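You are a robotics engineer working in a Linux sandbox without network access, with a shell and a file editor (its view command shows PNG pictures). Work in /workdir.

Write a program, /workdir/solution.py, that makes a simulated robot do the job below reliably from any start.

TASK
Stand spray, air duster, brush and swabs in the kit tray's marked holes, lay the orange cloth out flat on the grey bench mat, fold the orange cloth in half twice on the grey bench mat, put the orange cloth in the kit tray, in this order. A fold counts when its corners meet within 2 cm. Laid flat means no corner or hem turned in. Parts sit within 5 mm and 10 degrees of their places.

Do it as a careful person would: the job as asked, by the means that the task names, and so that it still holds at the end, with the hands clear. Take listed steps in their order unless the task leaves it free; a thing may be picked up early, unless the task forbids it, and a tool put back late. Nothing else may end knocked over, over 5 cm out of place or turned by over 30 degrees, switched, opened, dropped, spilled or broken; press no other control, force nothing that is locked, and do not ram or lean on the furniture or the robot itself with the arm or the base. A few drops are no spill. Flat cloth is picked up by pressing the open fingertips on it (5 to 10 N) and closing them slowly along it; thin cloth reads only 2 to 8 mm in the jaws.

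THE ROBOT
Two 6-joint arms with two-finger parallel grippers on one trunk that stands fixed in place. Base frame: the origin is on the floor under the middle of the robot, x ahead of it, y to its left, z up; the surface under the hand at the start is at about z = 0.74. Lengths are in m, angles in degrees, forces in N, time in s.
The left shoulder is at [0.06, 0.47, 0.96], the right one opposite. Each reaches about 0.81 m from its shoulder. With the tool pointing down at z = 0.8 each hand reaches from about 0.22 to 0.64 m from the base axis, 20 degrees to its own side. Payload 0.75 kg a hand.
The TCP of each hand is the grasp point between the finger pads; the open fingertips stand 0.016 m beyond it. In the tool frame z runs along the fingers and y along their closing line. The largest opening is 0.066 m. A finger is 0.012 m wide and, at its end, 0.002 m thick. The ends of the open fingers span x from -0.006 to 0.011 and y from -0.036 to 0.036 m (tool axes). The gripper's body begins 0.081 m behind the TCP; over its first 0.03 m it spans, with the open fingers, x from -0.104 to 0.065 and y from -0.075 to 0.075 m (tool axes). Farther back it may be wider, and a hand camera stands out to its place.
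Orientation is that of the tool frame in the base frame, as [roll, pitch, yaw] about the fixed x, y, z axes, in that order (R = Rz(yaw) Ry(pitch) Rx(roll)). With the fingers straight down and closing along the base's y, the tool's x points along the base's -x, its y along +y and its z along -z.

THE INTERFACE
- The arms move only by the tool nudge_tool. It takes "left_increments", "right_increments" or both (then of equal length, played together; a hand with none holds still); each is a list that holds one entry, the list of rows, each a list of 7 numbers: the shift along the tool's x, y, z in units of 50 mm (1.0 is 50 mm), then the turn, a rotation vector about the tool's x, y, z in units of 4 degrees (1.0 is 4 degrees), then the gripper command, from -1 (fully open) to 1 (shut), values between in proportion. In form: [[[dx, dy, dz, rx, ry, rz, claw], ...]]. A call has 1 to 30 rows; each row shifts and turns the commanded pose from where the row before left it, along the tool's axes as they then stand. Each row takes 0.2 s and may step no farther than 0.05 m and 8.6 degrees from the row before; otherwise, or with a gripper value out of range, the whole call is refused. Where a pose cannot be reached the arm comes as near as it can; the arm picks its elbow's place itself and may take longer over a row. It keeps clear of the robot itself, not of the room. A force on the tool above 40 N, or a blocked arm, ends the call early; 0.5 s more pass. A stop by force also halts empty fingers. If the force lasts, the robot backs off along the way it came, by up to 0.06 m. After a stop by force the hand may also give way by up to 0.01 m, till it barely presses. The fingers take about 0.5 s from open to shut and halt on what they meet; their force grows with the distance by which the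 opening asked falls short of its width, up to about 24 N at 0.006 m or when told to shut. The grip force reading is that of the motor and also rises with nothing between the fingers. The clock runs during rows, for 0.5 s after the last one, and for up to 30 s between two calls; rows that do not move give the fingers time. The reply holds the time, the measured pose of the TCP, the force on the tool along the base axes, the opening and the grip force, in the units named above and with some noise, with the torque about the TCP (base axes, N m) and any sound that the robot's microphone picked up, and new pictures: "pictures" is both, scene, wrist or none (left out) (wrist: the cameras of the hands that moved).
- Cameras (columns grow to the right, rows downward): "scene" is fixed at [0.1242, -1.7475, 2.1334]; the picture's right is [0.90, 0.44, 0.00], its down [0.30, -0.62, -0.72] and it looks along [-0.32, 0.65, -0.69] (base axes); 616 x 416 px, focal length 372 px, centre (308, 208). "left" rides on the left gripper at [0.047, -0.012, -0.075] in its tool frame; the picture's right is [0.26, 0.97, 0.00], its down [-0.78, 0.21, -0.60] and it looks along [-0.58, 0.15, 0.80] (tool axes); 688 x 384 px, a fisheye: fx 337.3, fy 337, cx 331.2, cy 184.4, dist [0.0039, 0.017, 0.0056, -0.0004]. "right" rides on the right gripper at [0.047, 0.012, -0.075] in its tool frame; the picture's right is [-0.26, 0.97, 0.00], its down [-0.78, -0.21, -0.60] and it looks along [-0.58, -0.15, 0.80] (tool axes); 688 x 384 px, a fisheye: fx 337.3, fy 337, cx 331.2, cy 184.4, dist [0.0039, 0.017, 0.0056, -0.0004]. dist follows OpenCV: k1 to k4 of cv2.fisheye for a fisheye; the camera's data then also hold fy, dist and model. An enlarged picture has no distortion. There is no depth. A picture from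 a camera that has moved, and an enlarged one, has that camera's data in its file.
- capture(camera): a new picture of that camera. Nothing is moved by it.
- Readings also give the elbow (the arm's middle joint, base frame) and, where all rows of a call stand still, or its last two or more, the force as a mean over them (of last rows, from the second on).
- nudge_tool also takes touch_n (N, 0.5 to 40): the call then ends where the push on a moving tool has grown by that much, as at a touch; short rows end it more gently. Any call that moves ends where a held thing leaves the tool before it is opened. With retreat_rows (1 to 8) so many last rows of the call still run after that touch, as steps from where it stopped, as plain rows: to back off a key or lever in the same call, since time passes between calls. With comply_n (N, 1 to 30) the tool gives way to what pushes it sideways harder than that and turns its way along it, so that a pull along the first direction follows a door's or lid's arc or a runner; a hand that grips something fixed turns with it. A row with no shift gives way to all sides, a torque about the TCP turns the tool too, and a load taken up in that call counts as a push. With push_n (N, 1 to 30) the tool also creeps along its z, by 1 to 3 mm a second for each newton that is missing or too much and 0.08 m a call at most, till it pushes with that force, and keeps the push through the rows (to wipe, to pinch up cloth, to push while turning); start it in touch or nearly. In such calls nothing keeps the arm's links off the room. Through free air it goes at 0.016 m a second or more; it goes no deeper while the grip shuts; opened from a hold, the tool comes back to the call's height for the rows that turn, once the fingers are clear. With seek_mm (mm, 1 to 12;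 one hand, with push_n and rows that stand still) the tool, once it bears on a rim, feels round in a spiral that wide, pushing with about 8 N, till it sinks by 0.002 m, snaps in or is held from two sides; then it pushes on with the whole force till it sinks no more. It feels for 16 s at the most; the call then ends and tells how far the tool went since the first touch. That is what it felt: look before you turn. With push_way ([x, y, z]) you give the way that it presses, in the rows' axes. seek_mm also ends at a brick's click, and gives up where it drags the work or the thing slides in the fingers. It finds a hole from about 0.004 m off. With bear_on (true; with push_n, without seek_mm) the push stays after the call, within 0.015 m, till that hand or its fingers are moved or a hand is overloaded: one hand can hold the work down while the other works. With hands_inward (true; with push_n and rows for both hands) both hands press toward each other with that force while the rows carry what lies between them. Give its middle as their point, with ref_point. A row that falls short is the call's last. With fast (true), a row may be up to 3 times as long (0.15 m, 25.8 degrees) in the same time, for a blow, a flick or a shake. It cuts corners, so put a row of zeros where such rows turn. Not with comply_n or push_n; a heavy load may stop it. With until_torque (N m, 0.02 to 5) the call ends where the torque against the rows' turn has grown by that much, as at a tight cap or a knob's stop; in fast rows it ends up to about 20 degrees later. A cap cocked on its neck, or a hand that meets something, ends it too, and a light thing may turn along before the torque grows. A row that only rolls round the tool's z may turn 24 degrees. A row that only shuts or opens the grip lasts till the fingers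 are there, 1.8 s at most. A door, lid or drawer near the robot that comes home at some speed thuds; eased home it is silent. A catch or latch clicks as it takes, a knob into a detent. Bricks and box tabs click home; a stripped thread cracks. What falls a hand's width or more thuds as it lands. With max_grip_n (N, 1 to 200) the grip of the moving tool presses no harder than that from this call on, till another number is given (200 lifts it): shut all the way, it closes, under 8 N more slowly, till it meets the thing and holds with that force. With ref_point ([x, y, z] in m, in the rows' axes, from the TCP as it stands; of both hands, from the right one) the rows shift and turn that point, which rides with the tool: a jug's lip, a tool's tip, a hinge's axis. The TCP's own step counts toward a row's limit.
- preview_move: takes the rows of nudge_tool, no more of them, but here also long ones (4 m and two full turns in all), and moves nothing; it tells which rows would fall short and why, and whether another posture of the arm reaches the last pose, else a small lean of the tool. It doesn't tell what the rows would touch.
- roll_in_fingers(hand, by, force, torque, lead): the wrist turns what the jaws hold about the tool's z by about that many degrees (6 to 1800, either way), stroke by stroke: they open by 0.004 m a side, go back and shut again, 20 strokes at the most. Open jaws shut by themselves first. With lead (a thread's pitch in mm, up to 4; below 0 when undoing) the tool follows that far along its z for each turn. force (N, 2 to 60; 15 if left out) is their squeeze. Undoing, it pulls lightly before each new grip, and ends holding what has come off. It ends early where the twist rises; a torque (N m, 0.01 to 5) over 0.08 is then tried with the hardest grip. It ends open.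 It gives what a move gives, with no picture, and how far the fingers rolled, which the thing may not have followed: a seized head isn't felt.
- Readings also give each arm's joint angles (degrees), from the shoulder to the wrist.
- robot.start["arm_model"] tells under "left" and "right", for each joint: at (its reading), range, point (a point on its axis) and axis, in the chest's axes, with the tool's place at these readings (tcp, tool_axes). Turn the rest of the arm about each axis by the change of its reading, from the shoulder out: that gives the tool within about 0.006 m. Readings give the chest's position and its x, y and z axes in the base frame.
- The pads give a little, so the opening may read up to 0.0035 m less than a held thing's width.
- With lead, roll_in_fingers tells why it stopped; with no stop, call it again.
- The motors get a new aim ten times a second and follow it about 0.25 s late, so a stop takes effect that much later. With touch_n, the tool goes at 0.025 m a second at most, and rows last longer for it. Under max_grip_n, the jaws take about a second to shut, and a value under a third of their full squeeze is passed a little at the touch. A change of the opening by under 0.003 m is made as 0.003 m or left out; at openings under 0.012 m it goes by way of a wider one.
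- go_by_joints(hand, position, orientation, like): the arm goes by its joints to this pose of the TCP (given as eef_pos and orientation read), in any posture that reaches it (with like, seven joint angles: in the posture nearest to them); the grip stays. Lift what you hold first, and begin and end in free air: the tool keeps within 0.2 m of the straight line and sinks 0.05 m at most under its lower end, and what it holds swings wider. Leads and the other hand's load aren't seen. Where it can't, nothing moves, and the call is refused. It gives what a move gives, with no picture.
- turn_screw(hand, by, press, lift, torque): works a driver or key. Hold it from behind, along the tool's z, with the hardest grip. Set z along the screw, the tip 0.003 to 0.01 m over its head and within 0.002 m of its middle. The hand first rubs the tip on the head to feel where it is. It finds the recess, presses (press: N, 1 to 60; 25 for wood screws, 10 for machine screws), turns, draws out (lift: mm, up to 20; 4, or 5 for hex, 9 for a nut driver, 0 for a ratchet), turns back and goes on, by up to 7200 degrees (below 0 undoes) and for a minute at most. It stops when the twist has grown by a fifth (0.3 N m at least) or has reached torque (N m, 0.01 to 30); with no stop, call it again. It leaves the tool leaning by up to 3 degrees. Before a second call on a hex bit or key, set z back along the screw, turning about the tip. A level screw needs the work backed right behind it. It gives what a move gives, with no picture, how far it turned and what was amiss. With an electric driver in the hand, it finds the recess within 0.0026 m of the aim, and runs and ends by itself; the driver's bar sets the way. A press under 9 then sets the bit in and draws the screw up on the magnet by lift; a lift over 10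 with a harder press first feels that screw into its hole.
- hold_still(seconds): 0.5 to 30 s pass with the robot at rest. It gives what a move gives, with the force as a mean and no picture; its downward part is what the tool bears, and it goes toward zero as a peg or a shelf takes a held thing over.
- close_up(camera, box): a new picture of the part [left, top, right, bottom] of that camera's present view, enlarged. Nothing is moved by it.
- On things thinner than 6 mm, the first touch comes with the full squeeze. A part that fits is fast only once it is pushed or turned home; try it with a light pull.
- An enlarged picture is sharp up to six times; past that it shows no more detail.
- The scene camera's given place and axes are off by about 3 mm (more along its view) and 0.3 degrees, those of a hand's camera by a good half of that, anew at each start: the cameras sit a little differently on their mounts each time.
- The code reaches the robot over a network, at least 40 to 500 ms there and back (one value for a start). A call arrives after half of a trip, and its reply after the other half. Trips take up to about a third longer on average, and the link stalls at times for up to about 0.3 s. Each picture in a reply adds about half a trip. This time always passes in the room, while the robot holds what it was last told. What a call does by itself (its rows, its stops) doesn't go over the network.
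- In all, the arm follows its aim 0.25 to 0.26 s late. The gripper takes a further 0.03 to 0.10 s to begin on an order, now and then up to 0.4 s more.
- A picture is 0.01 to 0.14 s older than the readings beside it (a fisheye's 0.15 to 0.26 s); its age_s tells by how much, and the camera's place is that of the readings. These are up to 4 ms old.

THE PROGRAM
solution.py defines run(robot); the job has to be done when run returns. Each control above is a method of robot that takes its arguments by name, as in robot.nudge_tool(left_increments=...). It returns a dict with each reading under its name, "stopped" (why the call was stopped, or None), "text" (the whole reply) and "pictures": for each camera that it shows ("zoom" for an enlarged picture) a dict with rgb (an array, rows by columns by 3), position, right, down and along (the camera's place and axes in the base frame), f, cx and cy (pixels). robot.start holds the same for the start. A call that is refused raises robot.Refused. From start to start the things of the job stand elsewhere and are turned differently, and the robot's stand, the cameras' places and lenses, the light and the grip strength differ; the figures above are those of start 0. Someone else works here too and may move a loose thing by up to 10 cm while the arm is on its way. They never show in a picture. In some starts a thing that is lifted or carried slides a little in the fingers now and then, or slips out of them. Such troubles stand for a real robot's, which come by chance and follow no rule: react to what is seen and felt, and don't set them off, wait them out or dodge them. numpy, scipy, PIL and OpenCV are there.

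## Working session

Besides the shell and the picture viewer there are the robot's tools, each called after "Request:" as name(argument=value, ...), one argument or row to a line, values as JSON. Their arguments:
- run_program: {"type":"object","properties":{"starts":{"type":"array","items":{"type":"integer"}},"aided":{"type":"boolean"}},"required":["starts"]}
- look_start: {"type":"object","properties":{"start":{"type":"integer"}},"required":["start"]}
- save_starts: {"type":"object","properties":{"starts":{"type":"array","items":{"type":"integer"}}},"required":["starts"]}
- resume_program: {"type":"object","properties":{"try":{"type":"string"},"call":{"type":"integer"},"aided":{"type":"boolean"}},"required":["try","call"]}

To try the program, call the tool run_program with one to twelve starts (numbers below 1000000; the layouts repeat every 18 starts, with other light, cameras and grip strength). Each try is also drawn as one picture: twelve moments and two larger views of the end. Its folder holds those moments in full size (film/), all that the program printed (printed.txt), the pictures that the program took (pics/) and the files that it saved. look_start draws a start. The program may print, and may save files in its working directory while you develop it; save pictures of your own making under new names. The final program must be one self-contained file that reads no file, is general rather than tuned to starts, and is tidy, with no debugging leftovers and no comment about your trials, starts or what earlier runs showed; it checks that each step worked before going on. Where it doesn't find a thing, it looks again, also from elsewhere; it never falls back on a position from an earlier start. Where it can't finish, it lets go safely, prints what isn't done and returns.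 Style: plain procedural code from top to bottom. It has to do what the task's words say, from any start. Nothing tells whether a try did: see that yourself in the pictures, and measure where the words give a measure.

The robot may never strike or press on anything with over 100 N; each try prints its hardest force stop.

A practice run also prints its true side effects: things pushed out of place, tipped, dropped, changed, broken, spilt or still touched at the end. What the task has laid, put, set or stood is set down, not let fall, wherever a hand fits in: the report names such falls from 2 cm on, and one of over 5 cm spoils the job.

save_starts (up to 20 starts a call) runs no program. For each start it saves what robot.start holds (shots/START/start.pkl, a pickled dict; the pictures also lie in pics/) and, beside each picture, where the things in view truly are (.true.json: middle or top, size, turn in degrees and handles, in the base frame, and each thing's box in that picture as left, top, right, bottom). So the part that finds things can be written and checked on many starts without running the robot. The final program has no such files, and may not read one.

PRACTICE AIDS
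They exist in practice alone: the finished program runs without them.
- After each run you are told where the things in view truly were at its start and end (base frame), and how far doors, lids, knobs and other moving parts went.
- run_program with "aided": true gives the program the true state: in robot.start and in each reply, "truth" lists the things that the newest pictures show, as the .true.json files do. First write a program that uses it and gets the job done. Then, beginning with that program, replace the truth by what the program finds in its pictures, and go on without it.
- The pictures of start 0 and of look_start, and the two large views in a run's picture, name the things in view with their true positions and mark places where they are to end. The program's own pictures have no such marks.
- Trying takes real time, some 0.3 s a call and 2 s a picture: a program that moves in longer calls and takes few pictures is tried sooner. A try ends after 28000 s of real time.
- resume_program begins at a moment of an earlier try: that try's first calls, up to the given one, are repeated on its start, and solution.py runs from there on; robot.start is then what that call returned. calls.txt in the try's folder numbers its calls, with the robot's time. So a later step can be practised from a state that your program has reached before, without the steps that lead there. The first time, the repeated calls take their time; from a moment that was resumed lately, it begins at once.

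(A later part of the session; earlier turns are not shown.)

```bash
cd /workdir; cat dev/src/p10_base.py dev/src/p20_move.py
```

```text
"""Stands four cleaning things in the kit tray, spreads the cloth, folds it twice and stows it.

The arms' readings are first calibrated against the mat's edges and the tray's holes; all
places below are in that corrected base frame.
"""
from itertools import combinations, product
from types import SimpleNamespace as Bag

import cv2
import numpy as np
from scipy.ndimage import gaussian_filter1d
from scipy.optimize import least_squares
from scipy.spatial.transform import Rotation

# ---------------------------------------------------------------- dimensions (m)

HANDS = ("left", "right")
SIDE = {"left": 1, "right": -1}
OTHER = {"left": "right", "right": "left"}
SHOULDER = {hand: np.array([0.06, 0.47 * SIDE[hand], 0.96]) for hand in HANDS}
UPPER_ARM, FOREARM, HAND_LENGTH = 0.3059, 0.300, 0.1997
JOINT_RANGE = np.array([(-175, 175), (-182, -8.8), (-9, 166), (-175, 175), (-105, 126), (-175, 175)])
TIP = 0.016
OPEN = 0.066
UP = np.array([0.0, 0.0, 1.0])
DOWN = np.diag([-1.0, 1.0, -1.0])

TABLE = 0.74
MAT_HALF = (0.3411, 0.3718)
TRAY_HALF = (0.155, 0.111)
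RACK_TOP = TABLE + 0.0344
RACK_X = (0.072, 0.1517)
RACK_HALF_WIDTH = 0.1075
TRAY_FLOOR = TABLE + 0.004
HOLE_X = 0.1163
HOLES = {"spray": (0.0787, 0.0161), "air duster": (0.0228, 0.0196),
         "brush": (-0.0314, 0.0095), "swabs": (-0.0795, 0.0130)}
PLATFORM_FRONT, PLATFORM_TOP = 0.185, 0.848

# Each item is a cylinder with a coloured band and a cap; its colour goes up to "dyed", and it is
# gripped at "grip" over its foot.
ITEMS = {"spray": Bag(radius=0.0153, band=(0.0135, 0.068), dyed=0.068, cap=0.009, height=0.110, grip=0.060),
         "air duster": Bag(radius=0.0187, band=(0.0055, 0.091), dyed=0.091, cap=0.012, height=0.124, grip=0.074),
         "brush": Bag(radius=0.0086, band=(0.0005, 0.064), dyed=0.064, cap=0.009, height=0.097, grip=0.059),
         "swabs": Bag(radius=0.012, band=(0.007, 0.064), dyed=0.086, cap=0.013, height=0.086, grip=0.074)}

# Colours: direction in the plane of blueness and greenness, how narrow it is, and the least strength.
COLOURS = {"spray": (-1, 2.5, 0.15), "air duster": (200, 4.0, 0.15), "brush": (88, 2.0, 0.33),
           "swabs": (287, 2.0, 0.11), "cloth": (177, 2.2, 0.22)}

# Spread of an arm's reading errors: six joint zeros, the shift and lean of its foot, and the
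# shift and turn of its camera on the mount.
ERROR_SPREAD = np.r_[np.radians([0.8, 0.8, 0.8, 3, 3, 3]), [0.012] * 3, [0.006] * 2,
                     [0.0018] * 3, [0.003] * 3]
JOINT_PLAY = np.radians(0.07)

world = Bag()


class Failed(Exception):
    """A step of the job can't be done."""


# ---------------------------------------------------------------- geometry

def unit(vector):
    vector = np.asarray(vector, float)
    return vector / np.maximum(np.linalg.norm(vector, axis=-1, keepdims=True), 1e-12)


def norm(vector):
    return np.linalg.norm(vector, axis=-1)


def turn(rotation_vector):
    return cv2.Rodrigues(np.array(rotation_vector, float))[0]


def turn_between(first, second):
    """Rotation vector, in base axes, that takes one orientation to the other."""
    return Rotation.from_matrix(second @ first.T).as_rotvec()


def heading(degrees):
    return np.array([np.cos(np.radians(degrees)), np.sin(np.radians(degrees)), 0.0])


def bearing(vector):
    return np.degrees(np.arctan2(vector[1], vector[0]))


def at_height(point, z):
    return np.array([point[0], point[1], z])


def tool(yaw=0.0, pitch=0.0, roll=0.0):
    """Fingers down, the camera looking toward yaw; pitch swings the tips that way, roll to its left."""
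    return Rotation.from_euler("xyz", [roll, -pitch, yaw], degrees=True).as_matrix() @ DOWN


def tool_angles(hand, axes):
    """Yaw, pitch and roll of the tool, the yaw within the range of the hand's wrist."""
    roll, pitch, yaw = Rotation.from_matrix(axes @ DOWN).as_euler("xyz", degrees=True)
    middle = -45 * SIDE[hand]
    return np.array([(yaw - middle + 180) % 360 - 180 + middle, -pitch, roll])


def between(hand, first, second, shares):
    """Poses on the straight way from one pose to another."""
    start, end = tool_angles(hand, first[1]), tool_angles(hand, second[1])
    return [(first[0] + share * (second[0] - first[0]), tool(*(start + share * (end - start)))) for share in shares]


def to_base(frame, points):
    """Points given in a frame (x, y, turn about the vertical), in base coordinates."""
    return np.asarray(points, float) @ turn(UP * frame[2]).T + [frame[0], frame[1], 0]


def to_frame(frame, points):
    return (np.asarray(points, float) - [frame[0], frame[1], 0]) @ turn(UP * frame[2])


# ---------------------------------------------------------------- the arms' kinematics

def posture(hand, position, axes):
    """Joint angles, joint axes and points on them that bring the tool to a pose, elbow up."""
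    shoulder = SHOULDER[hand]
    wrist = position - HAND_LENGTH * axes[:, 2]
    span = wrist - shoulder
    reach = norm(span)
    out = unit(at_height(span, 0))
    across = np.array([-out[1], out[0], 0])
    bend = (UPPER_ARM ** 2 + reach ** 2 - FOREARM ** 2) / (2 * UPPER_ARM * reach)
    rise = np.arctan2(span[2], span @ out) + np.arccos(np.clip(bend, -1, 1))
    elbow = shoulder + UPPER_ARM * (np.cos(rise) * out + np.sin(rise) * UP)
    forearm = unit(wrist - elbow)
    hinge = unit(np.cross(forearm, axes[:, 2]))
    angles = np.degrees([
        np.arctan2(out[1], out[0]), -rise, rise - np.arctan2(forearm[2], forearm @ out),
        np.arctan2(np.cross(across, hinge) @ forearm, across @ hinge),
        np.arccos(np.clip(forearm @ axes[:, 2], -1, 1)),
        np.arctan2(np.cross(hinge, axes[:, 1]) @ axes[:, 2], hinge @ axes[:, 1])])
    return Bag(angles=angles, reach=reach, elbow=elbow, wrist=wrist,
               axes=np.array([UP, across, across, forearm, hinge, axes[:, 2]]),
               points=np.array([shoulder, shoulder, elbow, wrist, wrist, wrist]))


def correction(hand, arm, play=0.0):
    """Rotation and shift that take what is read in a posture to where it truly is."""
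    error = world.error[hand]
    rotation = turn([error[9], error[10], 0])
    shift = SHOULDER[hand] - rotation @ SHOULDER[hand] + error[6:9]
    for axis, point, angle in zip(arm.axes, arm.points, error[:6] + play):
        step = turn(axis * angle)
        shift = shift + rotation @ (point - step @ point)
        rotation = rotation @ step
    return rotation, shift


def true_pose(hand, position, axes):
    rotation, shift = correction(hand, posture(hand, position, axes))
    return rotation @ position + shift, rotation @ axes


def motor_pose(hand, position, axes):
    """The pose to ask for so that the tool truly gets to this one."""
    asked = position, axes
    for _ in range(3):
        rotation, shift = correction(hand, posture(hand, *asked))
        asked = rotation.T @ (position - shift), rotation.T @ axes
    return asked


def ease(hand, position, axes):
    """How far a pose is from the arm's limits, in degrees of joint travel; below 0 it is out of reach."""
    arm = posture(hand, np.asarray(position, float), axes)
    if arm.reach > UPPER_ARM + FOREARM:
        return -20 - 1000 * (arm.reach - UPPER_ARM - FOREARM)
    room = np.minimum(arm.angles - JOINT_RANGE[:, 0], JOINT_RANGE[:, 1] - arm.angles)
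    return min(room[1], (room[[0, 3, 4, 5]] - 6).min(), (arm.angles[2] - 20) / 2, arm.angles[4] - 15)


# ---------------------------------------------------------------- moving

def reading(hand):
    axes = Rotation.from_euler("xyz", world.reply[hand + "_orientation"], degrees=True).as_matrix()
    return np.array(world.reply[hand + "_eef_pos"], float), axes


def pose(hand):
    return true_pose(hand, *reading(hand))


def opening(hand):
    return world.reply[hand + "_width"]


def force(hand):
    return np.array(world.reply.get(hand + "_mean force", world.reply[hand + "_wrist_force"]), float)


def claw(width):
    return float(np.clip(1 - 2 * width / OPEN, -1, 1))


def send(rows, **options):
    """Plays rows of (position, axes, opening) in motor terms. Returns why it stopped, or None."""
    for first in range(0, len(next(iter(rows.values()))), 30):
        increments = {}
        for hand, poses in rows.items():
            steps = []
            for position, axes, width in poses[first:first + 30]:
                last_position, last_axes = world.command[hand]
                shift = last_axes.T @ (position - last_position) / 0.05
                twist = Rotation.from_matrix(last_axes.T @ axes).as_rotvec(degrees=True) / 4
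                steps.append([*map(float, shift), *map(float, twist), claw(width)])
                world.command[hand], world.jaws[hand] = (position, axes), width
            increments[hand + "_increments"] = [steps]
        world.reply = world.robot.nudge_tool(**increments, **options)
        if world.reply["stopped"]:
            for hand in rows:
                world.command[hand] = reading(hand)
            return world.reply["stopped"]
    return None


def move(paths, step=0.035, rest=0, **options):
    """Takes one hand or both through lists of true poses, leg by leg together, in straight lines."""
    rows = {hand: [] for hand in paths}
    last = dict(world.command)
    for leg in range(max(len(path) for path in paths.values())):
        goals = {hand: path[min(leg, len(path) - 1)] for hand, path in paths.items()}
        goals = {hand: motor_pose(hand, np.asarray(goal[0], float), goal[1]) for hand, goal in goals.items()}
        count = 1
        for hand, goal in goals.items():
            yaw, pitch, roll = abs(tool_angles(hand, goal[1]) - tool_angles(hand, last[hand][1]))
            count = max(count, int(np.ceil(norm(goal[0] - last[hand][0]) / step)),
                        int(np.ceil((np.hypot(yaw, pitch) + roll) / min(8.0, 3 + 150 * step))))
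        for hand, goal in goals.items():
            rows[hand] += [(*row, world.jaws[hand])
                           for row in between(hand, last[hand], goal, np.arange(1, count + 1) / count)]
        last.update(goals)
    return send({hand: poses + poses[-1:] * rest for hand, poses in rows.items()}, **options)


def settle(goals, within=0.001, tries=4):
    """Takes up the joints' friction until the hands are at their goals."""
    for _ in range(tries):
        rows = {}
        for hand, (position, axes) in goals.items():
            wanted, now = motor_pose(hand, np.asarray(position, float), axes), reading(hand)
            shift, twist = wanted[0] - now[0], turn_between(now[1], wanted[1])
            if norm(shift) > within or norm(twist) > 10 * within:
                shift *= min(1, 0.02 / norm(shift))
                twist *= min(1, 0.05 / max(norm(twist), 1e-9))
                position, axes = world.command[hand]
                rows[hand] = [(position + shift, turn(twist) @ axes, world.jaws[hand])]
        if not rows or send(rows):
            return


def press(hand, newtons, widths, **options):
    """Presses straight down while the jaws go through these openings. Call rise() afterwards."""
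    down = [float(part) for part in pose(hand)[1].T @ -UP]
    stopped = send({hand: [(*world.command[hand], width) for width in widths]}, push_n=newtons, push_way=down, **options)
    if not stopped:
        world.command[hand] = reading(hand)[0] - 0.002 * newtons * UP, world.command[hand][1]
    return stopped


def rise(hand, goal, step=0.015):
    """Moves off after pressing, which leaves the commanded pose unknown, and makes it known again."""
    stopped = move({hand: [goal]}, step)
    position, axes = motor_pose(hand, *goal)
    if not stopped and norm(position - reading(hand)[0]) < 0.04:
        try:
            world.reply = world.robot.go_by_joints(
                hand=hand, position=position.tolist(), like=list(world.reply[hand + "_joint angles"]),
                orientation=Rotation.from_matrix(axes).as_euler("xyz", degrees=True).tolist())
        except world.robot.Refused:
            world.command[hand] = reading(hand)
    return stopped


def set_jaws(widths, rows=1, rest=0, **options):
    """Opens or shuts the jaws of one hand or both over some rows."""
    return send({hand: [(*world.command[hand], value) for value in
                        [*np.linspace(world.jaws[hand], width, rows + 1)[1:], *[width] * rest]]
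                 for hand, width in widths.items()}, **options)
```

```bash
cd /workdir; cat dev/src/p30_look.py dev/src/p35_survey.py
```

```text
# ---------------------------------------------------------------- pictures

# Corners of a finger in the tool's axes; y counts outward from its pad.
FINGER = np.array([(x, y, z) for xs, ys, z in (((-0.002, 0.009), (0, 0.003), TIP), ((-0.03, 0.034), (0, 0.03), -0.047))
                   for x in xs for y in ys])
WIDE, NEAR = (50, 0, 620, 100), (150, 0, 520, 60)


def look(hand, box=WIDE):
    """An enlarged picture from a hand's camera, with the camera's true place."""
    picture = world.robot.close_up(camera=hand, box=[float(edge) for edge in box])["pictures"]["zoom"]
    return make_view(hand, picture)


def make_view(hand, picture):
    left, _, right = np.linalg.svd(np.column_stack([picture["right"], picture["down"], picture["along"]]))
    view = Bag(hand=hand, f=picture["f"], centre=np.array([picture["cx"], picture["cy"]]) - 0.5,
               read=(np.array(picture["position"], float), left @ right), tool=reading(hand),
               arm=posture(hand, *reading(hand)), play=np.zeros(6), marks=[], tints={})
    view.rgb = cv2.GaussianBlur(np.asarray(picture["rgb"], np.float32), (0, 0), 0.7)
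    logs = np.log(view.rgb + 12)
    view.grey, view.light = view.rgb.mean(2), logs.mean(2)
    view.blueness = logs[..., 2] - logs[..., 0]
    view.greenness = logs[..., 1] - (logs[..., 0] + logs[..., 2]) / 2
    fingers = np.zeros(view.grey.shape, np.uint8)
    view.position, view.axes = view.read
    for side in (-1, 1):
        corners = view.tool[0] + ((FINGER + [0, opening(hand) / 2, 0]) * [1, side, 1]) @ view.tool[1].T
        cv2.fillConvexPoly(fingers, cv2.convexHull(np.round(project(view, corners)).astype(np.int32)), 1)
    view.clear = (cv2.distanceTransform(1 - fingers, cv2.DIST_L2, 3) > 0.035 * view.f).astype(np.float32)
    place_view(view)
    return view


def place_view(view):
    rotation, shift = correction(view.hand, view.arm, view.play)
    error, (position, axes) = world.error[view.hand], view.read
    view.position = rotation @ (position + axes @ error[11:14]) + shift
    view.axes = rotation @ axes @ turn(error[14:17])


def project(view, points):
    """Pixels of points; those behind the camera land far outside the picture."""
    seen = (np.asarray(points, float) - view.position) @ view.axes
    return np.clip(view.f * seen[..., :2] / np.maximum(seen[..., 2:], 1e-4) + view.centre, -3e4, 3e4)


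def camera_rays(view, pixels):
    pixels = np.asarray(pixels, float)
    return np.concatenate([(pixels - view.centre) / view.f, np.ones(pixels.shape[:-1] + (1,))], -1)


def on_level(view, pixels, z):
    """Where the pixels' rays meet the height z."""
    rays = camera_rays(view, pixels) @ view.axes.T
    return view.position + rays * ((z - view.position[2]) / np.minimum(rays[..., 2], -1e-3))[..., None]


def sample(layer, pixels):
    """A picture layer's values at pixels, 0 outside it."""
    flat = np.asarray(pixels, np.float32).reshape(-1, 2)
    padded = np.pad(flat, ((0, -len(flat) % 1000), (0, 0))).reshape(-1, 1000, 2)
    values = cv2.remap(layer, padded, None, cv2.INTER_LINEAR)
    return values.reshape(-1, *layer.shape[2:])[:len(flat)].reshape(pixels.shape[:-1] + layer.shape[2:])


def level_grid(low, high, z, cell):
    """Points of a level grid; its rows run with x and its columns with y."""
    x, y = np.meshgrid(np.arange(low[0], high[0], cell), np.arange(low[1], high[1], cell), indexing="ij")
    return np.stack([x, y, np.full(x.shape, z)], -1)


def mat_colour(view):
    """Brightness, blueness and greenness of the mat: the commonest light, dull colour on the bench."""
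    frame, half = (world.mat, 0.3) if world.mat is not None else ((0.5, -0.03, 0), 0.22)
    pixels = project(view, to_base(frame, level_grid((-half, -half), (half, half), TABLE, 0.005)))
    values = np.stack([sample(layer, pixels) for layer in (view.grey, view.blueness, view.greenness)], -1)
    usable = (sample(view.clear, pixels) > 0.99) & (abs(values[..., 1]) < 0.45) & (abs(values[..., 2]) < 0.15)
    if usable.sum() < 30:
        return np.array([np.percentile(view.grey, 75), 0.1, 0.0])
    values = values[usable]
    return np.median(values[values[:, 0] > 0.7 * np.percentile(values[:, 0], 85)], 0)


def tint(view, name):
    """How strongly each pixel has a thing's colour; it counts as that colour from 1 on."""
    if name not in view.tints:
        angle, narrow, least = COLOURS[name]
        x, y, _ = heading(angle).astype(np.float32)
        blue, green = view.blueness - world.cast[view.hand][1], view.greenness - world.cast[view.hand][2]
        view.tints[name] = ((x * blue + y * green - narrow * abs(x * green - y * blue)) / least).astype(np.float32)
    return view.tints[name]


def profiles(view, points, normals, reach, width, tangents=None):
    """Pixels on short lines across an edge at its points, and the pixels per metre across it."""
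    pixels = project(view, points)
    tangents = np.cross(UP, normals) if tangents is None else tangents
    along = unit(project(view, points + 1e-3 * tangents) - pixels)
    across = along[:, ::-1] * [-1, 1]
    scale = ((project(view, points + 1e-3 * normals) - pixels) * across).sum(1) * 1e3
    across *= np.where(scale < 0, -1, 1)[:, None]
    offsets, sideways = np.arange(-reach - 5, reach + 5.1, 0.5), np.arange(-width, width + 0.1)
    grid = (pixels[:, None, None] + offsets[:, None, None] * across[:, None, None]
            + sideways[:, None] * along[:, None, None])
    return grid, abs(scale)


def peaks(response, grid, least):
    """Which profiles have a clear peak, and its pixel on each."""
    rows = np.arange(len(response))
    index = response[:, 10:-10].argmax(1) + 10
    before, top, after = (response[rows, index + step] for step in (-1, 0, 1))
    good = (top > least) & (before > 0) & (after > 0) & (top >= before) & (top >= after)
    share = np.clip(0.5 * (before - after) / (before - 2 * top + after - 1e-9), -0.5, 0.5)
    middle = grid[:, :, grid.shape[2] // 2]
    return good, middle[rows, index] + share[:, None] * (middle[rows, index + 1] - middle[rows, index])


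def slope(values, sigma=1.4):
    """Change per pixel along profiles sampled every half pixel."""
    return 2 * gaussian_filter1d(values, sigma, axis=1, order=1)


# ---------------------------------------------------------------- the mat, the tray and calibration

MAT_SIDES = [(np.array(normal, float), half) for normal, half in
             (((1, 0, 0), MAT_HALF[0]), ((-1, 0, 0), MAT_HALF[0]),
              ((0, 1, 0), MAT_HALF[1]), ((0, -1, 0), MAT_HALF[1]))]


def add_marks(view, thing, pixels, points, normals, scale):
    """Notes pixels that lie on edges of the mat or the tray; points and normals are in its frame."""
    if len(pixels):
        normals = np.broadcast_to(normals, (len(pixels), 3))
        points = np.broadcast_to(points, (len(pixels), 3))
        view.marks.append(Bag(thing=thing, rays=camera_rays(view, pixels), normals=normals,
                              offsets=(points * normals).sum(1), z=points[0, 2], scale=scale))


def search_mat_edges(view):
    """Marks the longest straight border of the mat's colour on each side, wherever it is."""
    cell = 0.0025
    grid = level_grid((0.0, -0.7), (1.1, 0.65), TABLE, cell)
    pixels = project(view, grid)
    grey, blueness, greenness, clear = (cv2.GaussianBlur(sample(layer, pixels), (0, 0), 0.8) for layer in
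                                        (view.grey, view.blueness, view.greenness, view.clear))
    colour = mat_colour(view)
    lit = (clear > 0.99) & (grey > 0.5 * colour[0])
    like = (lit & (abs(blueness - colour[1]) < 0.1) & (abs(greenness - colour[2]) < 0.05)).astype(np.float32)
    view.marks, found = [], []
    for normal, half in MAT_SIDES:
        axis, sign = int(abs(normal[1])), int(normal.sum())
        inner, outer = np.roll(blueness, 2 * sign, axis), np.roll(blueness, -sign, axis)
        deep = np.roll(cv2.blur(like, (3, 15) if axis == 0 else (15, 3)), 10 * sign, axis) > 0.8
        edge = deep & lit & (inner - outer > 0.05) & (inner - outer < 0.5) & np.roll(clear > 0.99, -3 * sign, axis)
        edge &= np.roll(blueness, -3 * sign, axis) > colour[1] - 0.7
        points = grid[edge]
        best = np.zeros(len(points), bool)
        for lean in np.arange(-0.25, 0.25, 0.01) if len(points) else ():
            bins = np.floor((points[:, axis] + lean * points[:, 1 - axis] + 2) / cell).astype(int)
            near = abs(bins - np.convolve(np.bincount(bins), np.ones(3), "same").argmax()) <= 1
            best = near if near.sum() > best.sum() else best
        if len(np.unique(points[best, 1 - axis])) * cell > 0.1:
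            chosen = np.flatnonzero(best)[::20]
            add_marks(view, "mat", pixels[edge][chosen], at_height(normal * half, TABLE), normal, 250.0)
            found.append((axis, np.median(points[best, axis]) - sign * half))
    return found


def mark_mat_edges(view, reach):
    """Marks the mat's edges near where they are expected: its border is less blue than the mat."""
    brightness = mat_colour(view)[0]
    for normal, half in MAT_SIDES:
        local = at_height(normal * half, TABLE) + np.linspace(-0.33, 0.33, 45)[:, None] * np.cross(UP, normal)
        normals = np.tile(turn(UP * world.mat[2]) @ normal, (len(local), 1))
        grid, scale = profiles(view, to_base(world.mat, local), normals, reach, 4)
        grey, blueness = (sample(layer, grid).mean(2) for layer in (view.grey, view.blueness))
        lit = (np.roll(grey, 7, 1) > 0.5 * brightness) & (np.roll(grey, -2, 1) > 0.5 * brightness)
        good, pixels = peaks(-slope(blueness) * lit, grid, 0.018)
        good &= sample(view.clear, grid).min((1, 2)) > 0.99
        if good.sum() > 4:
            add_marks(view, "mat", pixels[good], local[good], normal, scale[good])


def mark_rack(view, reach):
    """Marks the rims of the tray's empty holes and the long edges of the rack that holds them."""
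    angles = np.linspace(0, 2 * np.pi, 24, endpoint=False)
    ring = np.column_stack([np.cos(angles), np.sin(angles), 0 * angles])
    length = np.linspace(-0.095, 0.095, 16)[:, None] * [0, 1, 0]
    forward = np.tile([1.0, 0, 0], (16, 1))
    edges = [([HOLE_X, y, RACK_TOP] + radius * ring, ring, 1, 1)
             for name, (y, radius) in HOLES.items() if name not in world.filled]
    camera_x = to_frame(world.tray, view.position)[0]
    if camera_x < RACK_X[1] - 0.03:
        edges.append(([RACK_X[1], 0, RACK_TOP] + length, forward, 1, 3))
    if camera_x < RACK_X[0] - 0.02:
        edges.append(([RACK_X[0], 0, RACK_TOP] + length, forward, 1, 3))
    for local, normals, sign, width in edges:
        grid, scale = profiles(view, to_base(world.tray, local), normals @ turn(UP * world.tray[2]).T, reach, width)
        good, pixels = peaks(sign * slope(sample(view.light, grid).mean(2), 1.2), grid, 0.045)
        good &= sample(view.clear, grid).min((1, 2)) > 0.99
        if good.mean() > 0.4:
            add_marks(view, "tray", pixels[good], local[good], normals[good], scale[good])


def mark_errors(view):
    """How many pixels a view's marks are off, and how that changes with each unknown."""
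    misses, slopes = [], []
    for mark in view.marks:
        frame = getattr(world, mark.thing)
        rays = mark.rays @ view.axes.T
        points = view.position + rays * ((mark.z - view.position[2]) / rays[:, 2])[:, None]
        normals = mark.normals @ turn(UP * frame[2]).T
        lever = points - [frame[0], frame[1], 0]
        pull = normals - UP * ((normals * rays).sum(1) / rays[:, 2])[:, None]
        own = np.column_stack(
            [(np.cross(axis, points - point) * pull).sum(1) for axis, point in zip(view.arm.axes, view.arm.points)]
            + [pull, np.cross(points - SHOULDER[view.hand], pull)[:, :2], pull @ view.axes,
               np.cross(points - view.position, pull) @ view.axes])
        rows = np.zeros((len(points), 40))
        first = 17 * HANDS.index(view.hand)
        rows[:, first:first + 17] = own
        first = 34 if mark.thing == "mat" else 37
        rows[:, first:first + 3] = -np.column_stack([normals[:, :2], np.cross(lever, normals)[:, 2]])
        misses.append(((lever * normals).sum(1) - mark.offsets) * mark.scale)
        slopes.append(rows * np.reshape(mark.scale, (-1, 1)))
    return np.concatenate(misses), np.concatenate(slopes)


def adjust(views, tolerance, free=slice(0, 40), rounds=4):
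    """Fits the arms' errors and the places of mat and tray to the marks. Returns their covariance."""
    views = [view for view in views if view.marks]
    spread = np.r_[ERROR_SPREAD, ERROR_SPREAD, [1.0] * 6]
    for _ in range(rounds):
        matrix = np.diag(spread ** -2)
        vector = -np.r_[world.error["left"], world.error["right"], np.zeros(6)] / spread ** 2
        plays = []
        for view in views:
            misses, slopes = mark_errors(view)
            weights = 1 / (1 + (misses / tolerance) ** 2) / max(tolerance, 0.6) ** 2
            joints = slopes[:, 17 * HANDS.index(view.hand):][:, :6]
            inverse = np.linalg.inv(joints.T @ (joints * weights[:, None]) + np.eye(6) / JOINT_PLAY ** 2)
            own = -joints.T @ (weights * misses) - view.play / JOINT_PLAY ** 2
            shared = slopes.T @ (joints * weights[:, None])
            matrix += slopes.T @ (slopes * weights[:, None]) - shared @ inverse @ shared.T
            vector += -slopes.T @ (weights * misses) - shared @ inverse @ own
            plays.append((inverse, own, shared))
        change = np.zeros(40)
        change[free] = np.linalg.solve(matrix[free, free], vector[free])
        world.error = {"left": world.error["left"] + change[:17], "right": world.error["right"] + change[17:34]}
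        world.mat = world.mat + change[34:37]
        if world.tray is not None:
            world.tray = world.tray + change[37:]
        for view, (inverse, own, shared) in zip(views, plays):
            view.play = view.play + inverse @ (own - shared.T @ change)
            place_view(view)
    return np.linalg.inv(matrix[free, free])


def plan_view(views, low, high, z, cell, layer):
    """The mean of a layer over the views, seen from above, and where any view shows it."""
    grid = level_grid(low, high, z, cell)
    total, weight = np.zeros(grid.shape[:2], np.float32), np.zeros(grid.shape[:2], np.float32)
    for view in views:
        pixels = project(view, grid)
        share = (sample(view.clear, pixels) > 0.99) * (unit(view.position - grid)[..., 2] ** 6).astype(np.float32)
        total += share * sample(layer(view), pixels)
        weight += share
    return grid, total / np.maximum(weight, 1e-6), weight > 1e-3


def tray_picture(local):
    """How bright the tray and the mat round it look from above, against the mat."""
    x, y = local[..., 0], local[..., 1]
    picture = np.where((abs(x) < TRAY_HALF[0]) & (abs(y) < TRAY_HALF[1]), 0.45, 1.0)
    for hole_y, radius in HOLES.values():
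        picture[np.hypot(x - HOLE_X, y - hole_y) < radius] = 0.2
        picture[(abs(x - 0.081) < 0.004) & (abs(y - hole_y) < 0.016)] = 0.9
    return picture.astype(np.float32)


def search_tray(views):
    """The tray's frame, by sliding and turning its picture over the bench; None if nothing fits."""
    def shade(view):
        return np.where(view.blueness < -0.5, 1, np.minimum(view.grey / mat_colour(view)[0], 1)).astype(np.float32)

    def best_fit(centre, reach, cell, yaws, middle, half):
        grid, seen, known = plan_view(views, centre - reach, centre + reach, RACK_TOP, cell, shade)
        known = known.astype(np.float32)
        size = np.hypot(*half)
        patch = level_grid((-size, -size), (size, size), 0, cell)
        fits = []
        for yaw in yaws:
            local = to_frame((0, 0, yaw), patch)
            window = ((abs(local[..., 0]) < half[0]) & (abs(local[..., 1]) < half[1])).astype(np.float32)
            picture = tray_picture(local + middle) * window
            count, own, own2, other, other2, both = (cv2.matchTemplate(a, b, cv2.TM_CCORR) for a, b in (
                (known, window), (known, picture), (known, picture ** 2), (seen * known, window),
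                (seen ** 2 * known, window), (seen * known, picture)))
            count = np.maximum(count, 1)
            spread = np.maximum(own2 - own ** 2 / count, 1e-2) * np.maximum(other2 - other ** 2 / count, 1e-2)
            score = (both - own * other / count) / np.sqrt(spread) * np.minimum(count / window.sum() / 0.6, 1)
            place = grid[np.unravel_index(score.argmax(), score.shape)] + size - turn(UP * yaw) @ middle
            fits.append((score.max(), place[0], place[1], yaw))
        return max(fits)

    _, x, y, yaw = best_fit(world.mat[:2], 0.55, 0.005, np.radians(np.arange(-90, 90, 4)),
                            np.zeros(3), np.add(TRAY_HALF, 0.018))
    middle = np.array([0.118, 0, 0])
    score, *frame = max(best_fit(to_base((x, y, way), middle)[:2], 0.16, 0.0015,
                                 way + np.radians(np.arange(-4, 4.1, 1)), middle, (0.05, 0.12))
                        for way in (yaw, yaw + np.pi))
    return np.array(frame) if score > 0.6 else None


def fit_calibration(views):
    """Finds the mat, the tray and the arms' errors from the views. Returns whether they are sure."""
    world.error = {hand: np.zeros(17) for hand in HANDS}
    world.mat = world.tray = None
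    edges = []
    for view in views:
        view.play = np.zeros(6)
        place_view(view)
        edges += search_mat_edges(view)
    centres = [[value for axis, value in edges if axis == wanted] for wanted in (0, 1)]
    if not all(centres):
        return False
    world.mat = np.array([np.median(centres[0]), np.median(centres[1]), 0])
    for tolerance in (10, 5, 2.5, 1.2):
        adjust(views, tolerance)
    for reach, tolerance in ((8, 2), (4, 1), (5, 1), (3, 0.5)):
        if reach == 5:
            world.tray = search_tray([view for view in views if view.hand == "right"])
            if world.tray is None:
                return False
        for view in views:
            place_view(view)
            view.marks = []
            mark_mat_edges(view, reach)
            if world.tray is not None:
                mark_rack(view, reach)
        covariance = adjust(views, tolerance)
    wrists = np.sqrt(np.diag(covariance))[[3, 4, 5, 20, 21, 22]]
    misses = np.concatenate([mark_errors(view)[0] for view in views if view.marks])
    world.cast = {hand: np.median([mat_colour(view) for view in views if view.hand == hand], 0) for hand in HANDS}
    world.debug = (np.degrees(wrists).round(2), np.median(abs(misses)), len(misses))  #DEV
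    return wrists.max() < np.radians(0.5) and np.median(abs(misses)) < 0.5


# Poses of the left hand for the first look round (x, y, z, yaw, pitch, roll); the right one mirrors them.
SURVEY = [(0.33, 0.14, 1.06, 0, 15, 0), (0.31, 0.15, 0.98, -38, 0, -15), (0.36, 0.30, 1.05, -45, 20, 10),
          (0.50, 0.29, 0.98, -10, 10, -20), (0.45, 0.22, 1.02, 40, 22, 10), (0.34, 0.28, 0.97, 35, -10, -10),
          (0.42, 0.20, 0.96, 5, -10, 16)]
SECOND_SURVEY = [(0.53, 0.24, 1.05, 15, 28, -10), (0.36, 0.36, 1.06, 25, 10, 15), (0.30, 0.22, 1.06, -20, -15, 0),
                 (0.42, 0.15, 1.0, -55, 10, -8)]


def mirrored(hand, x, y, z, yaw, pitch, roll):
    return np.array([x, y * SIDE[hand], z]), tool(yaw * SIDE[hand], pitch, roll * SIDE[hand])


def begin(robot):
    world.robot, world.reply = robot, robot.start
    world.error = {hand: np.zeros(17) for hand in HANDS}
    world.command = {hand: reading(hand) for hand in HANDS}
    world.jaws = {hand: OPEN for hand in HANDS}
    world.mat = world.tray = None
    world.filled, world.places, world.held, world.heap = set(), {}, {}, []


def calibrate():
    """Looks round with both hands until the mat, the tray and the arms' errors are known."""
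    views = []
    for poses in (SURVEY, SECOND_SURVEY):
        for place in poses:
            move({hand: [mirrored(hand, *place)] for hand in HANDS}, rest=1)
            views += [look(hand) for hand in HANDS]
        if fit_calibration(views):
            return views
        world.error = {hand: np.zeros(17) for hand in HANDS}
    raise Failed("the mat and the kit tray were not found")
```

```bash
cd /workdir; cat dev/src/p40_things.py dev/src/p45_room.py
```

```text
# ---------------------------------------------------------------- finding the items
# An item's place is its foot and the direction of its axis.

STANDING = np.array([0.02, 0.02, 1e-4, 1e-3, 1e-3, 1e-3])
LYING = np.array([0.02, 0.02, 1e-3, 0.01, 0.01, 0.3])
LOOSE = np.array([0.01, 0.01, 0.01, 0.1, 0.1, 0.1])


def on_item(place, view, radius, heights, shares):
    """Points of a cylinder's visible side and their normals; shares of -1 and 1 are on its outline."""
    foot, axis = (np.asarray(part, float)[..., None, :] for part in place)
    toward = view.position - foot
    toward = toward - (toward * axis).sum(-1, keepdims=True) * axis
    edge = np.arccos(np.minimum(radius / np.maximum(norm(toward), 1e-6), 0.95))[..., None]
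    heights, shares = (values.reshape(-1, 1) for values in np.meshgrid(heights, shares))
    normals = np.cos(shares * edge) * unit(toward) + np.sin(shares * edge) * np.cross(axis, unit(toward))
    return foot + heights * axis + radius * normals, normals


def band_outline(name, place, view):
    """Points round the coloured band as the camera sees it, with outward normals and tangents."""
    item, axis = ITEMS[name], place[1]
    sides, outward = on_item(place, view, item.radius, np.linspace(*np.add(item.band, (0.004, -0.004)), 14), (-1, 1))
    ends, round_ = on_item(place, view, item.radius, item.band, np.linspace(-0.6, 0.6, 6))
    return (np.vstack([sides, ends]), np.vstack([outward, np.tile([-axis, axis], (6, 1))]),
            np.vstack([np.tile(axis, (len(sides), 1)), np.cross(axis, round_)]))


def likeness(name, places, views):
    """How many views' worth of the item's colour is seen where it would be, and not round about."""
    item, total = ITEMS[name], 0.0
    heights = np.linspace(item.band[0] + 0.003, item.dyed - 0.003, 8)
    for view in views:
        parts = [project(view, on_item(places, view, *part)[0]) for part in (
            (item.radius, heights, (-0.5, 0, 0.5)), (item.radius + 0.005, heights[1::2], (-1, 1)),
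            (item.radius, [item.band[0] - 0.008], (-0.3, 0.3)))]
        seen = [sample(view.clear, pixels) > 0.99 for pixels in parts]
        inside, beside, below = (sample(tint(view, name), pixels) > 1 for pixels in parts)
        length = np.minimum(norm(parts[0][..., 0, :] - parts[0][..., 7, :]) / 20, 1)
        total += length * (np.mean(seen[0] * (1.3 * inside - 0.3), -1) - np.mean(seen[1] & beside, -1)
                           - 0.3 * np.mean(seen[2] & below, -1))
    return total


def shifted(name, place, change):
    middle = np.mean(ITEMS[name].band)
    axis = turn(change[3:]) @ place[1]
    return place[0] + middle * (place[1] - axis) + change[:3], axis


def fit_item(name, place, views, spread, reaches=(0.008, 0.003, 0.0015)):
    """The place at which the band's outline fits the views, and how many points of it were found."""
    change, count = np.zeros(6), 0
    for reach in reaches:
        found = []
        for view in views:
            points, normals, tangents = band_outline(name, shifted(name, place, change * spread), view)
            scale = view.f / norm(points.mean(0) - view.position)
            grid, _ = profiles(view, points, normals, max(2, round(reach * scale)), 1, tangents)
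            colour = np.maximum(sample(tint(view, name), grid).mean(2), 0)
            good, pixels = peaks(-slope(colour, 2.0) * (np.roll(colour, 5, 1) > 1), grid, 0.12)
            good &= (sample(view.clear, pixels) > 0.99) & (sample(view.clear, grid[:, 10:-10, 1]).mean(1) > 0.6)
            good &= norm(grid[:, 0, 1] - grid[:, -1, 1]) > 1
            if good.any():
                found.append((view, good, pixels[good], unit(grid[good, -1, 1] - grid[good, 0, 1])))

        def misses(guess):
            trial = shifted(name, place, guess * spread)
            return np.concatenate([guess] + [
                ((project(view, band_outline(name, trial, view)[0][good]) - pixels) * normals).sum(1)
                for view, good, pixels, normals in found])

        if not found:
            return place, 0
        result = least_squares(misses, change, loss="soft_l1" if reach > 0.002 else "cauchy", max_nfev=12)
        change, count = result.x, int((abs(result.fun[6:]) < 2).sum())
    return shifted(name, place, change * spread), count


def cap_contrast(name, place, views):
    """How clear an outline there is where the item's cap would be, and a gap in the colour under it."""
    item, total = ITEMS[name], 0.0
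    for view in views:
        points, normals = on_item(place, view, item.cap, item.height - np.linspace(0.004, 0.015, 5), (-1, 1))
        grid, _ = profiles(view, points, normals, 2, 1, np.tile(place[1], (len(points), 1)))
        edges = sum(abs(slope(sample(layer, grid).mean(2))) for layer in (view.light, view.blueness, view.greenness))
        gap = project(view, on_item(place, view, item.radius, [item.band[1] + 0.0025], (-0.3, 0, 0.3))[0])
        if min(sample(view.clear, grid).min(), sample(view.clear, gap).min()) > 0.99:
            total += np.minimum(edges[:, 8:-8].max(1) / 0.05, 1).mean() - (sample(tint(view, name), gap) > 1.5).mean()
    return total


def best_guess(name, views, level, axes, many):
    """The likeliest place with the middle of the item's colour at this level and one of these axes."""
    item = ITEMS[name]
    reach = np.add(MAT_HALF, 0.1)
    points = to_base(world.mat, level_grid(-reach, reach, level, 0.004)).reshape(-1, 3)
    hits = 0
    for view in views:
        patches = cv2.blur(((tint(view, name) > 1) * view.clear).astype(np.float32), (7, 7))
        hits = hits + sample(patches, project(view, points))
    points = points[np.argsort(-hits)[:many]]
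    axes = np.repeat(axes, many, 0)
    feet = np.tile(points, (len(axes) // many, 1)) - axes * (item.band[0] + item.dyed) / 2
    scores = likeness(name, (feet, axes), views)
    return scores.max(), (feet[scores.argmax()], axes[scores.argmax()])


def find_item(name, views):
    """The item's place, standing or lying, as the views show it, or None."""
    item = ITEMS[name]
    middle = (item.band[0] + item.dyed) / 2
    upright, place = best_guess(name, views, TABLE + middle, [UP], 1500)
    fallen, (foot, axis) = best_guess(name, views, TABLE + item.radius, [heading(a) for a in range(0, 180, 12)], 150)
    if max(upright, fallen) < 0.4:
        return None
    if upright > 0.85 * fallen:
        place, count = fit_item(name, place, views, STANDING, (0.004, 0.002))
        return place if count >= 12 else None
    fits = [fit_item(name, guess, views, LYING, (0.006, 0.003, 0.002))
            for guess in ((foot, axis), (foot + 2 * middle * axis, -axis))]
    place, count = max(fits, key=lambda fit: cap_contrast(name, fit[0], views))
    return place if count >= 12 else None


# ---------------------------------------------------------------- what is in the way

HEAP_CELL = 0.005


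def box_points(xs, ys, zs):
    return np.array(list(product(*(np.linspace(low, high, int((high - low) / 0.016) + 2) for low, high in (xs, ys, zs)))))


HAND_POINTS = np.vstack([box_points((-0.03, 0.03), (-0.075, 0.075), (-0.09, -0.076)),
                         box_points((0.043, 0.068), (-0.025, 0.025), (-0.085, -0.072)),
                         box_points((-0.117, -0.06), (-0.025, 0.025), (-0.11, -0.097))])
FINGER_POINTS = np.array([FINGER[corner] + share * (FINGER[corner + 4] - FINGER[corner])
                          for corner in range(4) for share in np.linspace(0, 1, 7)])


def hand_points(width):
    fingers = FINGER_POINTS + [0, width / 2, 0]
    return np.vstack([fingers, fingers * [1, -1, 1], HAND_POINTS])


def item_points(name, place):
    """Points round an item's foot and its middle."""
    foot, axis = place
    first = unit(np.cross(axis, (0.6, 0.8, 0.01)))
    ring = np.array([turn(axis * angle) @ first for angle in np.arange(8) * np.pi / 4]) * ITEMS[name].radius
    return np.vstack([foot + ring + height * axis for height in (0, 0.025, 0.05)])


def cloth_votes(views, points):
    """The share of the views that show the cloth's colour at each point, of those that see it."""
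    seen = orange = 0.0
    for view in views:
        pixels = project(view, points)
        clear = sample(view.clear, pixels) > 0.99
        seen, orange = seen + clear, orange + (clear & (sample(tint(view, "cloth"), pixels) > 1))
    return orange / np.maximum(seen, 1)


def map_heap(views):
    """Notes, level by level, how far each place on the mat is from the cloth."""
    reach = np.add(MAT_HALF, 0.1)
    world.heap, filled = [], True
    for height in (0.004, 0.018, 0.032, 0.046):
        grid = to_base(world.mat, level_grid(-reach, reach, TABLE + height, HEAP_CELL))
        filled = cv2.morphologyEx((filled & (cloth_votes(views, grid) > 0.55)).astype(np.uint8),
                                  cv2.MORPH_OPEN, np.ones((2, 2))) > 0
        distances = cv2.distanceTransform((~filled).astype(np.uint8), cv2.DIST_L2, 3) * HEAP_CELL
        world.heap.append((TABLE + height + 0.016, np.minimum(distances, 1)))


def box_distance(points, low, high):
    return norm(np.maximum(np.maximum(np.subtract(low, points), points - high), 0))


def cloth_distance(points):
    cells = (to_frame(world.mat, points)[..., :2] + np.add(MAT_HALF, 0.1)) / HEAP_CELL
    distance = np.ones(points.shape[:-1])
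    for top, distances in world.heap:
        rows, columns = (np.clip(np.round(cells[..., k]).astype(int), 0, distances.shape[k] - 1) for k in (0, 1))
        distance = np.minimum(distance, np.hypot(distances[rows, columns], np.maximum(points[..., 2] - top, 0)))
    return distance


def room(points, skip=None, tray=True, cloth=True):
    """How far each point is from the robot's platform, the wall, the tray, the cloth and the items."""
    points = np.asarray(points, float)
    distances = [box_distance(points, (-1, -1, 0), (PLATFORM_FRONT, 1, PLATFORM_TOP)),
                 MAT_HALF[0] - to_frame(world.mat, points)[..., 0]]
    if tray:
        distances.append(box_distance(to_frame(world.tray, points), (*np.negative(TRAY_HALF), 0), (*TRAY_HALF, RACK_TOP)))
    if cloth:
        distances.append(cloth_distance(points))
    for name, (foot, axis) in world.places.items():
        if name != skip:
            item = ITEMS[name]
            along = (points - foot) @ axis
            sideways = norm(points - foot - along[..., None] * axis)
            distances += [np.hypot(np.maximum(sideways - radius, 0), np.maximum(np.maximum(along - top, -along), 0))
                          for radius, top in ((max(item.radius, item.cap), item.height - 0.018), (item.cap, item.height))]
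    return np.min(distances, 0)


def swept(points, poses):
    """Points given in the tool's axes, at each of the poses."""
    return np.array([position + points @ axes.T for position, axes in poses])


def travel(hand, goal, points=None, skip=None, step=0.035):
    """Takes a hand to a pose over whatever is in the way, no higher than it has to."""
    points = hand_points(world.jaws[hand]) if points is None else points
    start = pose(hand)
    for level in np.arange(min(start[0][2], goal[0][2]), 1.05, 0.02):
        over = [(at_height(end[0], max(end[0][2], level)), end[1]) for end in (start, goal)]
        cloud = swept(points, between(hand, *over, np.linspace(0, 1, 25)))
        gaps = np.minimum(room(cloud, skip), cloud[..., 2] - TABLE).min(1)
        if gaps[2:-2].min() > 0.022:
            break
    path = [way for way, end in zip(over, (start, goal)) if way[0][2] > end[0][2]]
    return move({hand: path + [goal]}, step)


def park(*hands):
    """Takes empty hands up and aside."""
    paths = {}
    for hand in hands:
        position, axes = pose(hand)
        paths[hand] = [(at_height(position, max(position[2], 0.93)), axes), mirrored(hand, 0.32, 0.30, 1.04, -35, 12, 0)]
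    move(paths, 0.045, rest=1)
```

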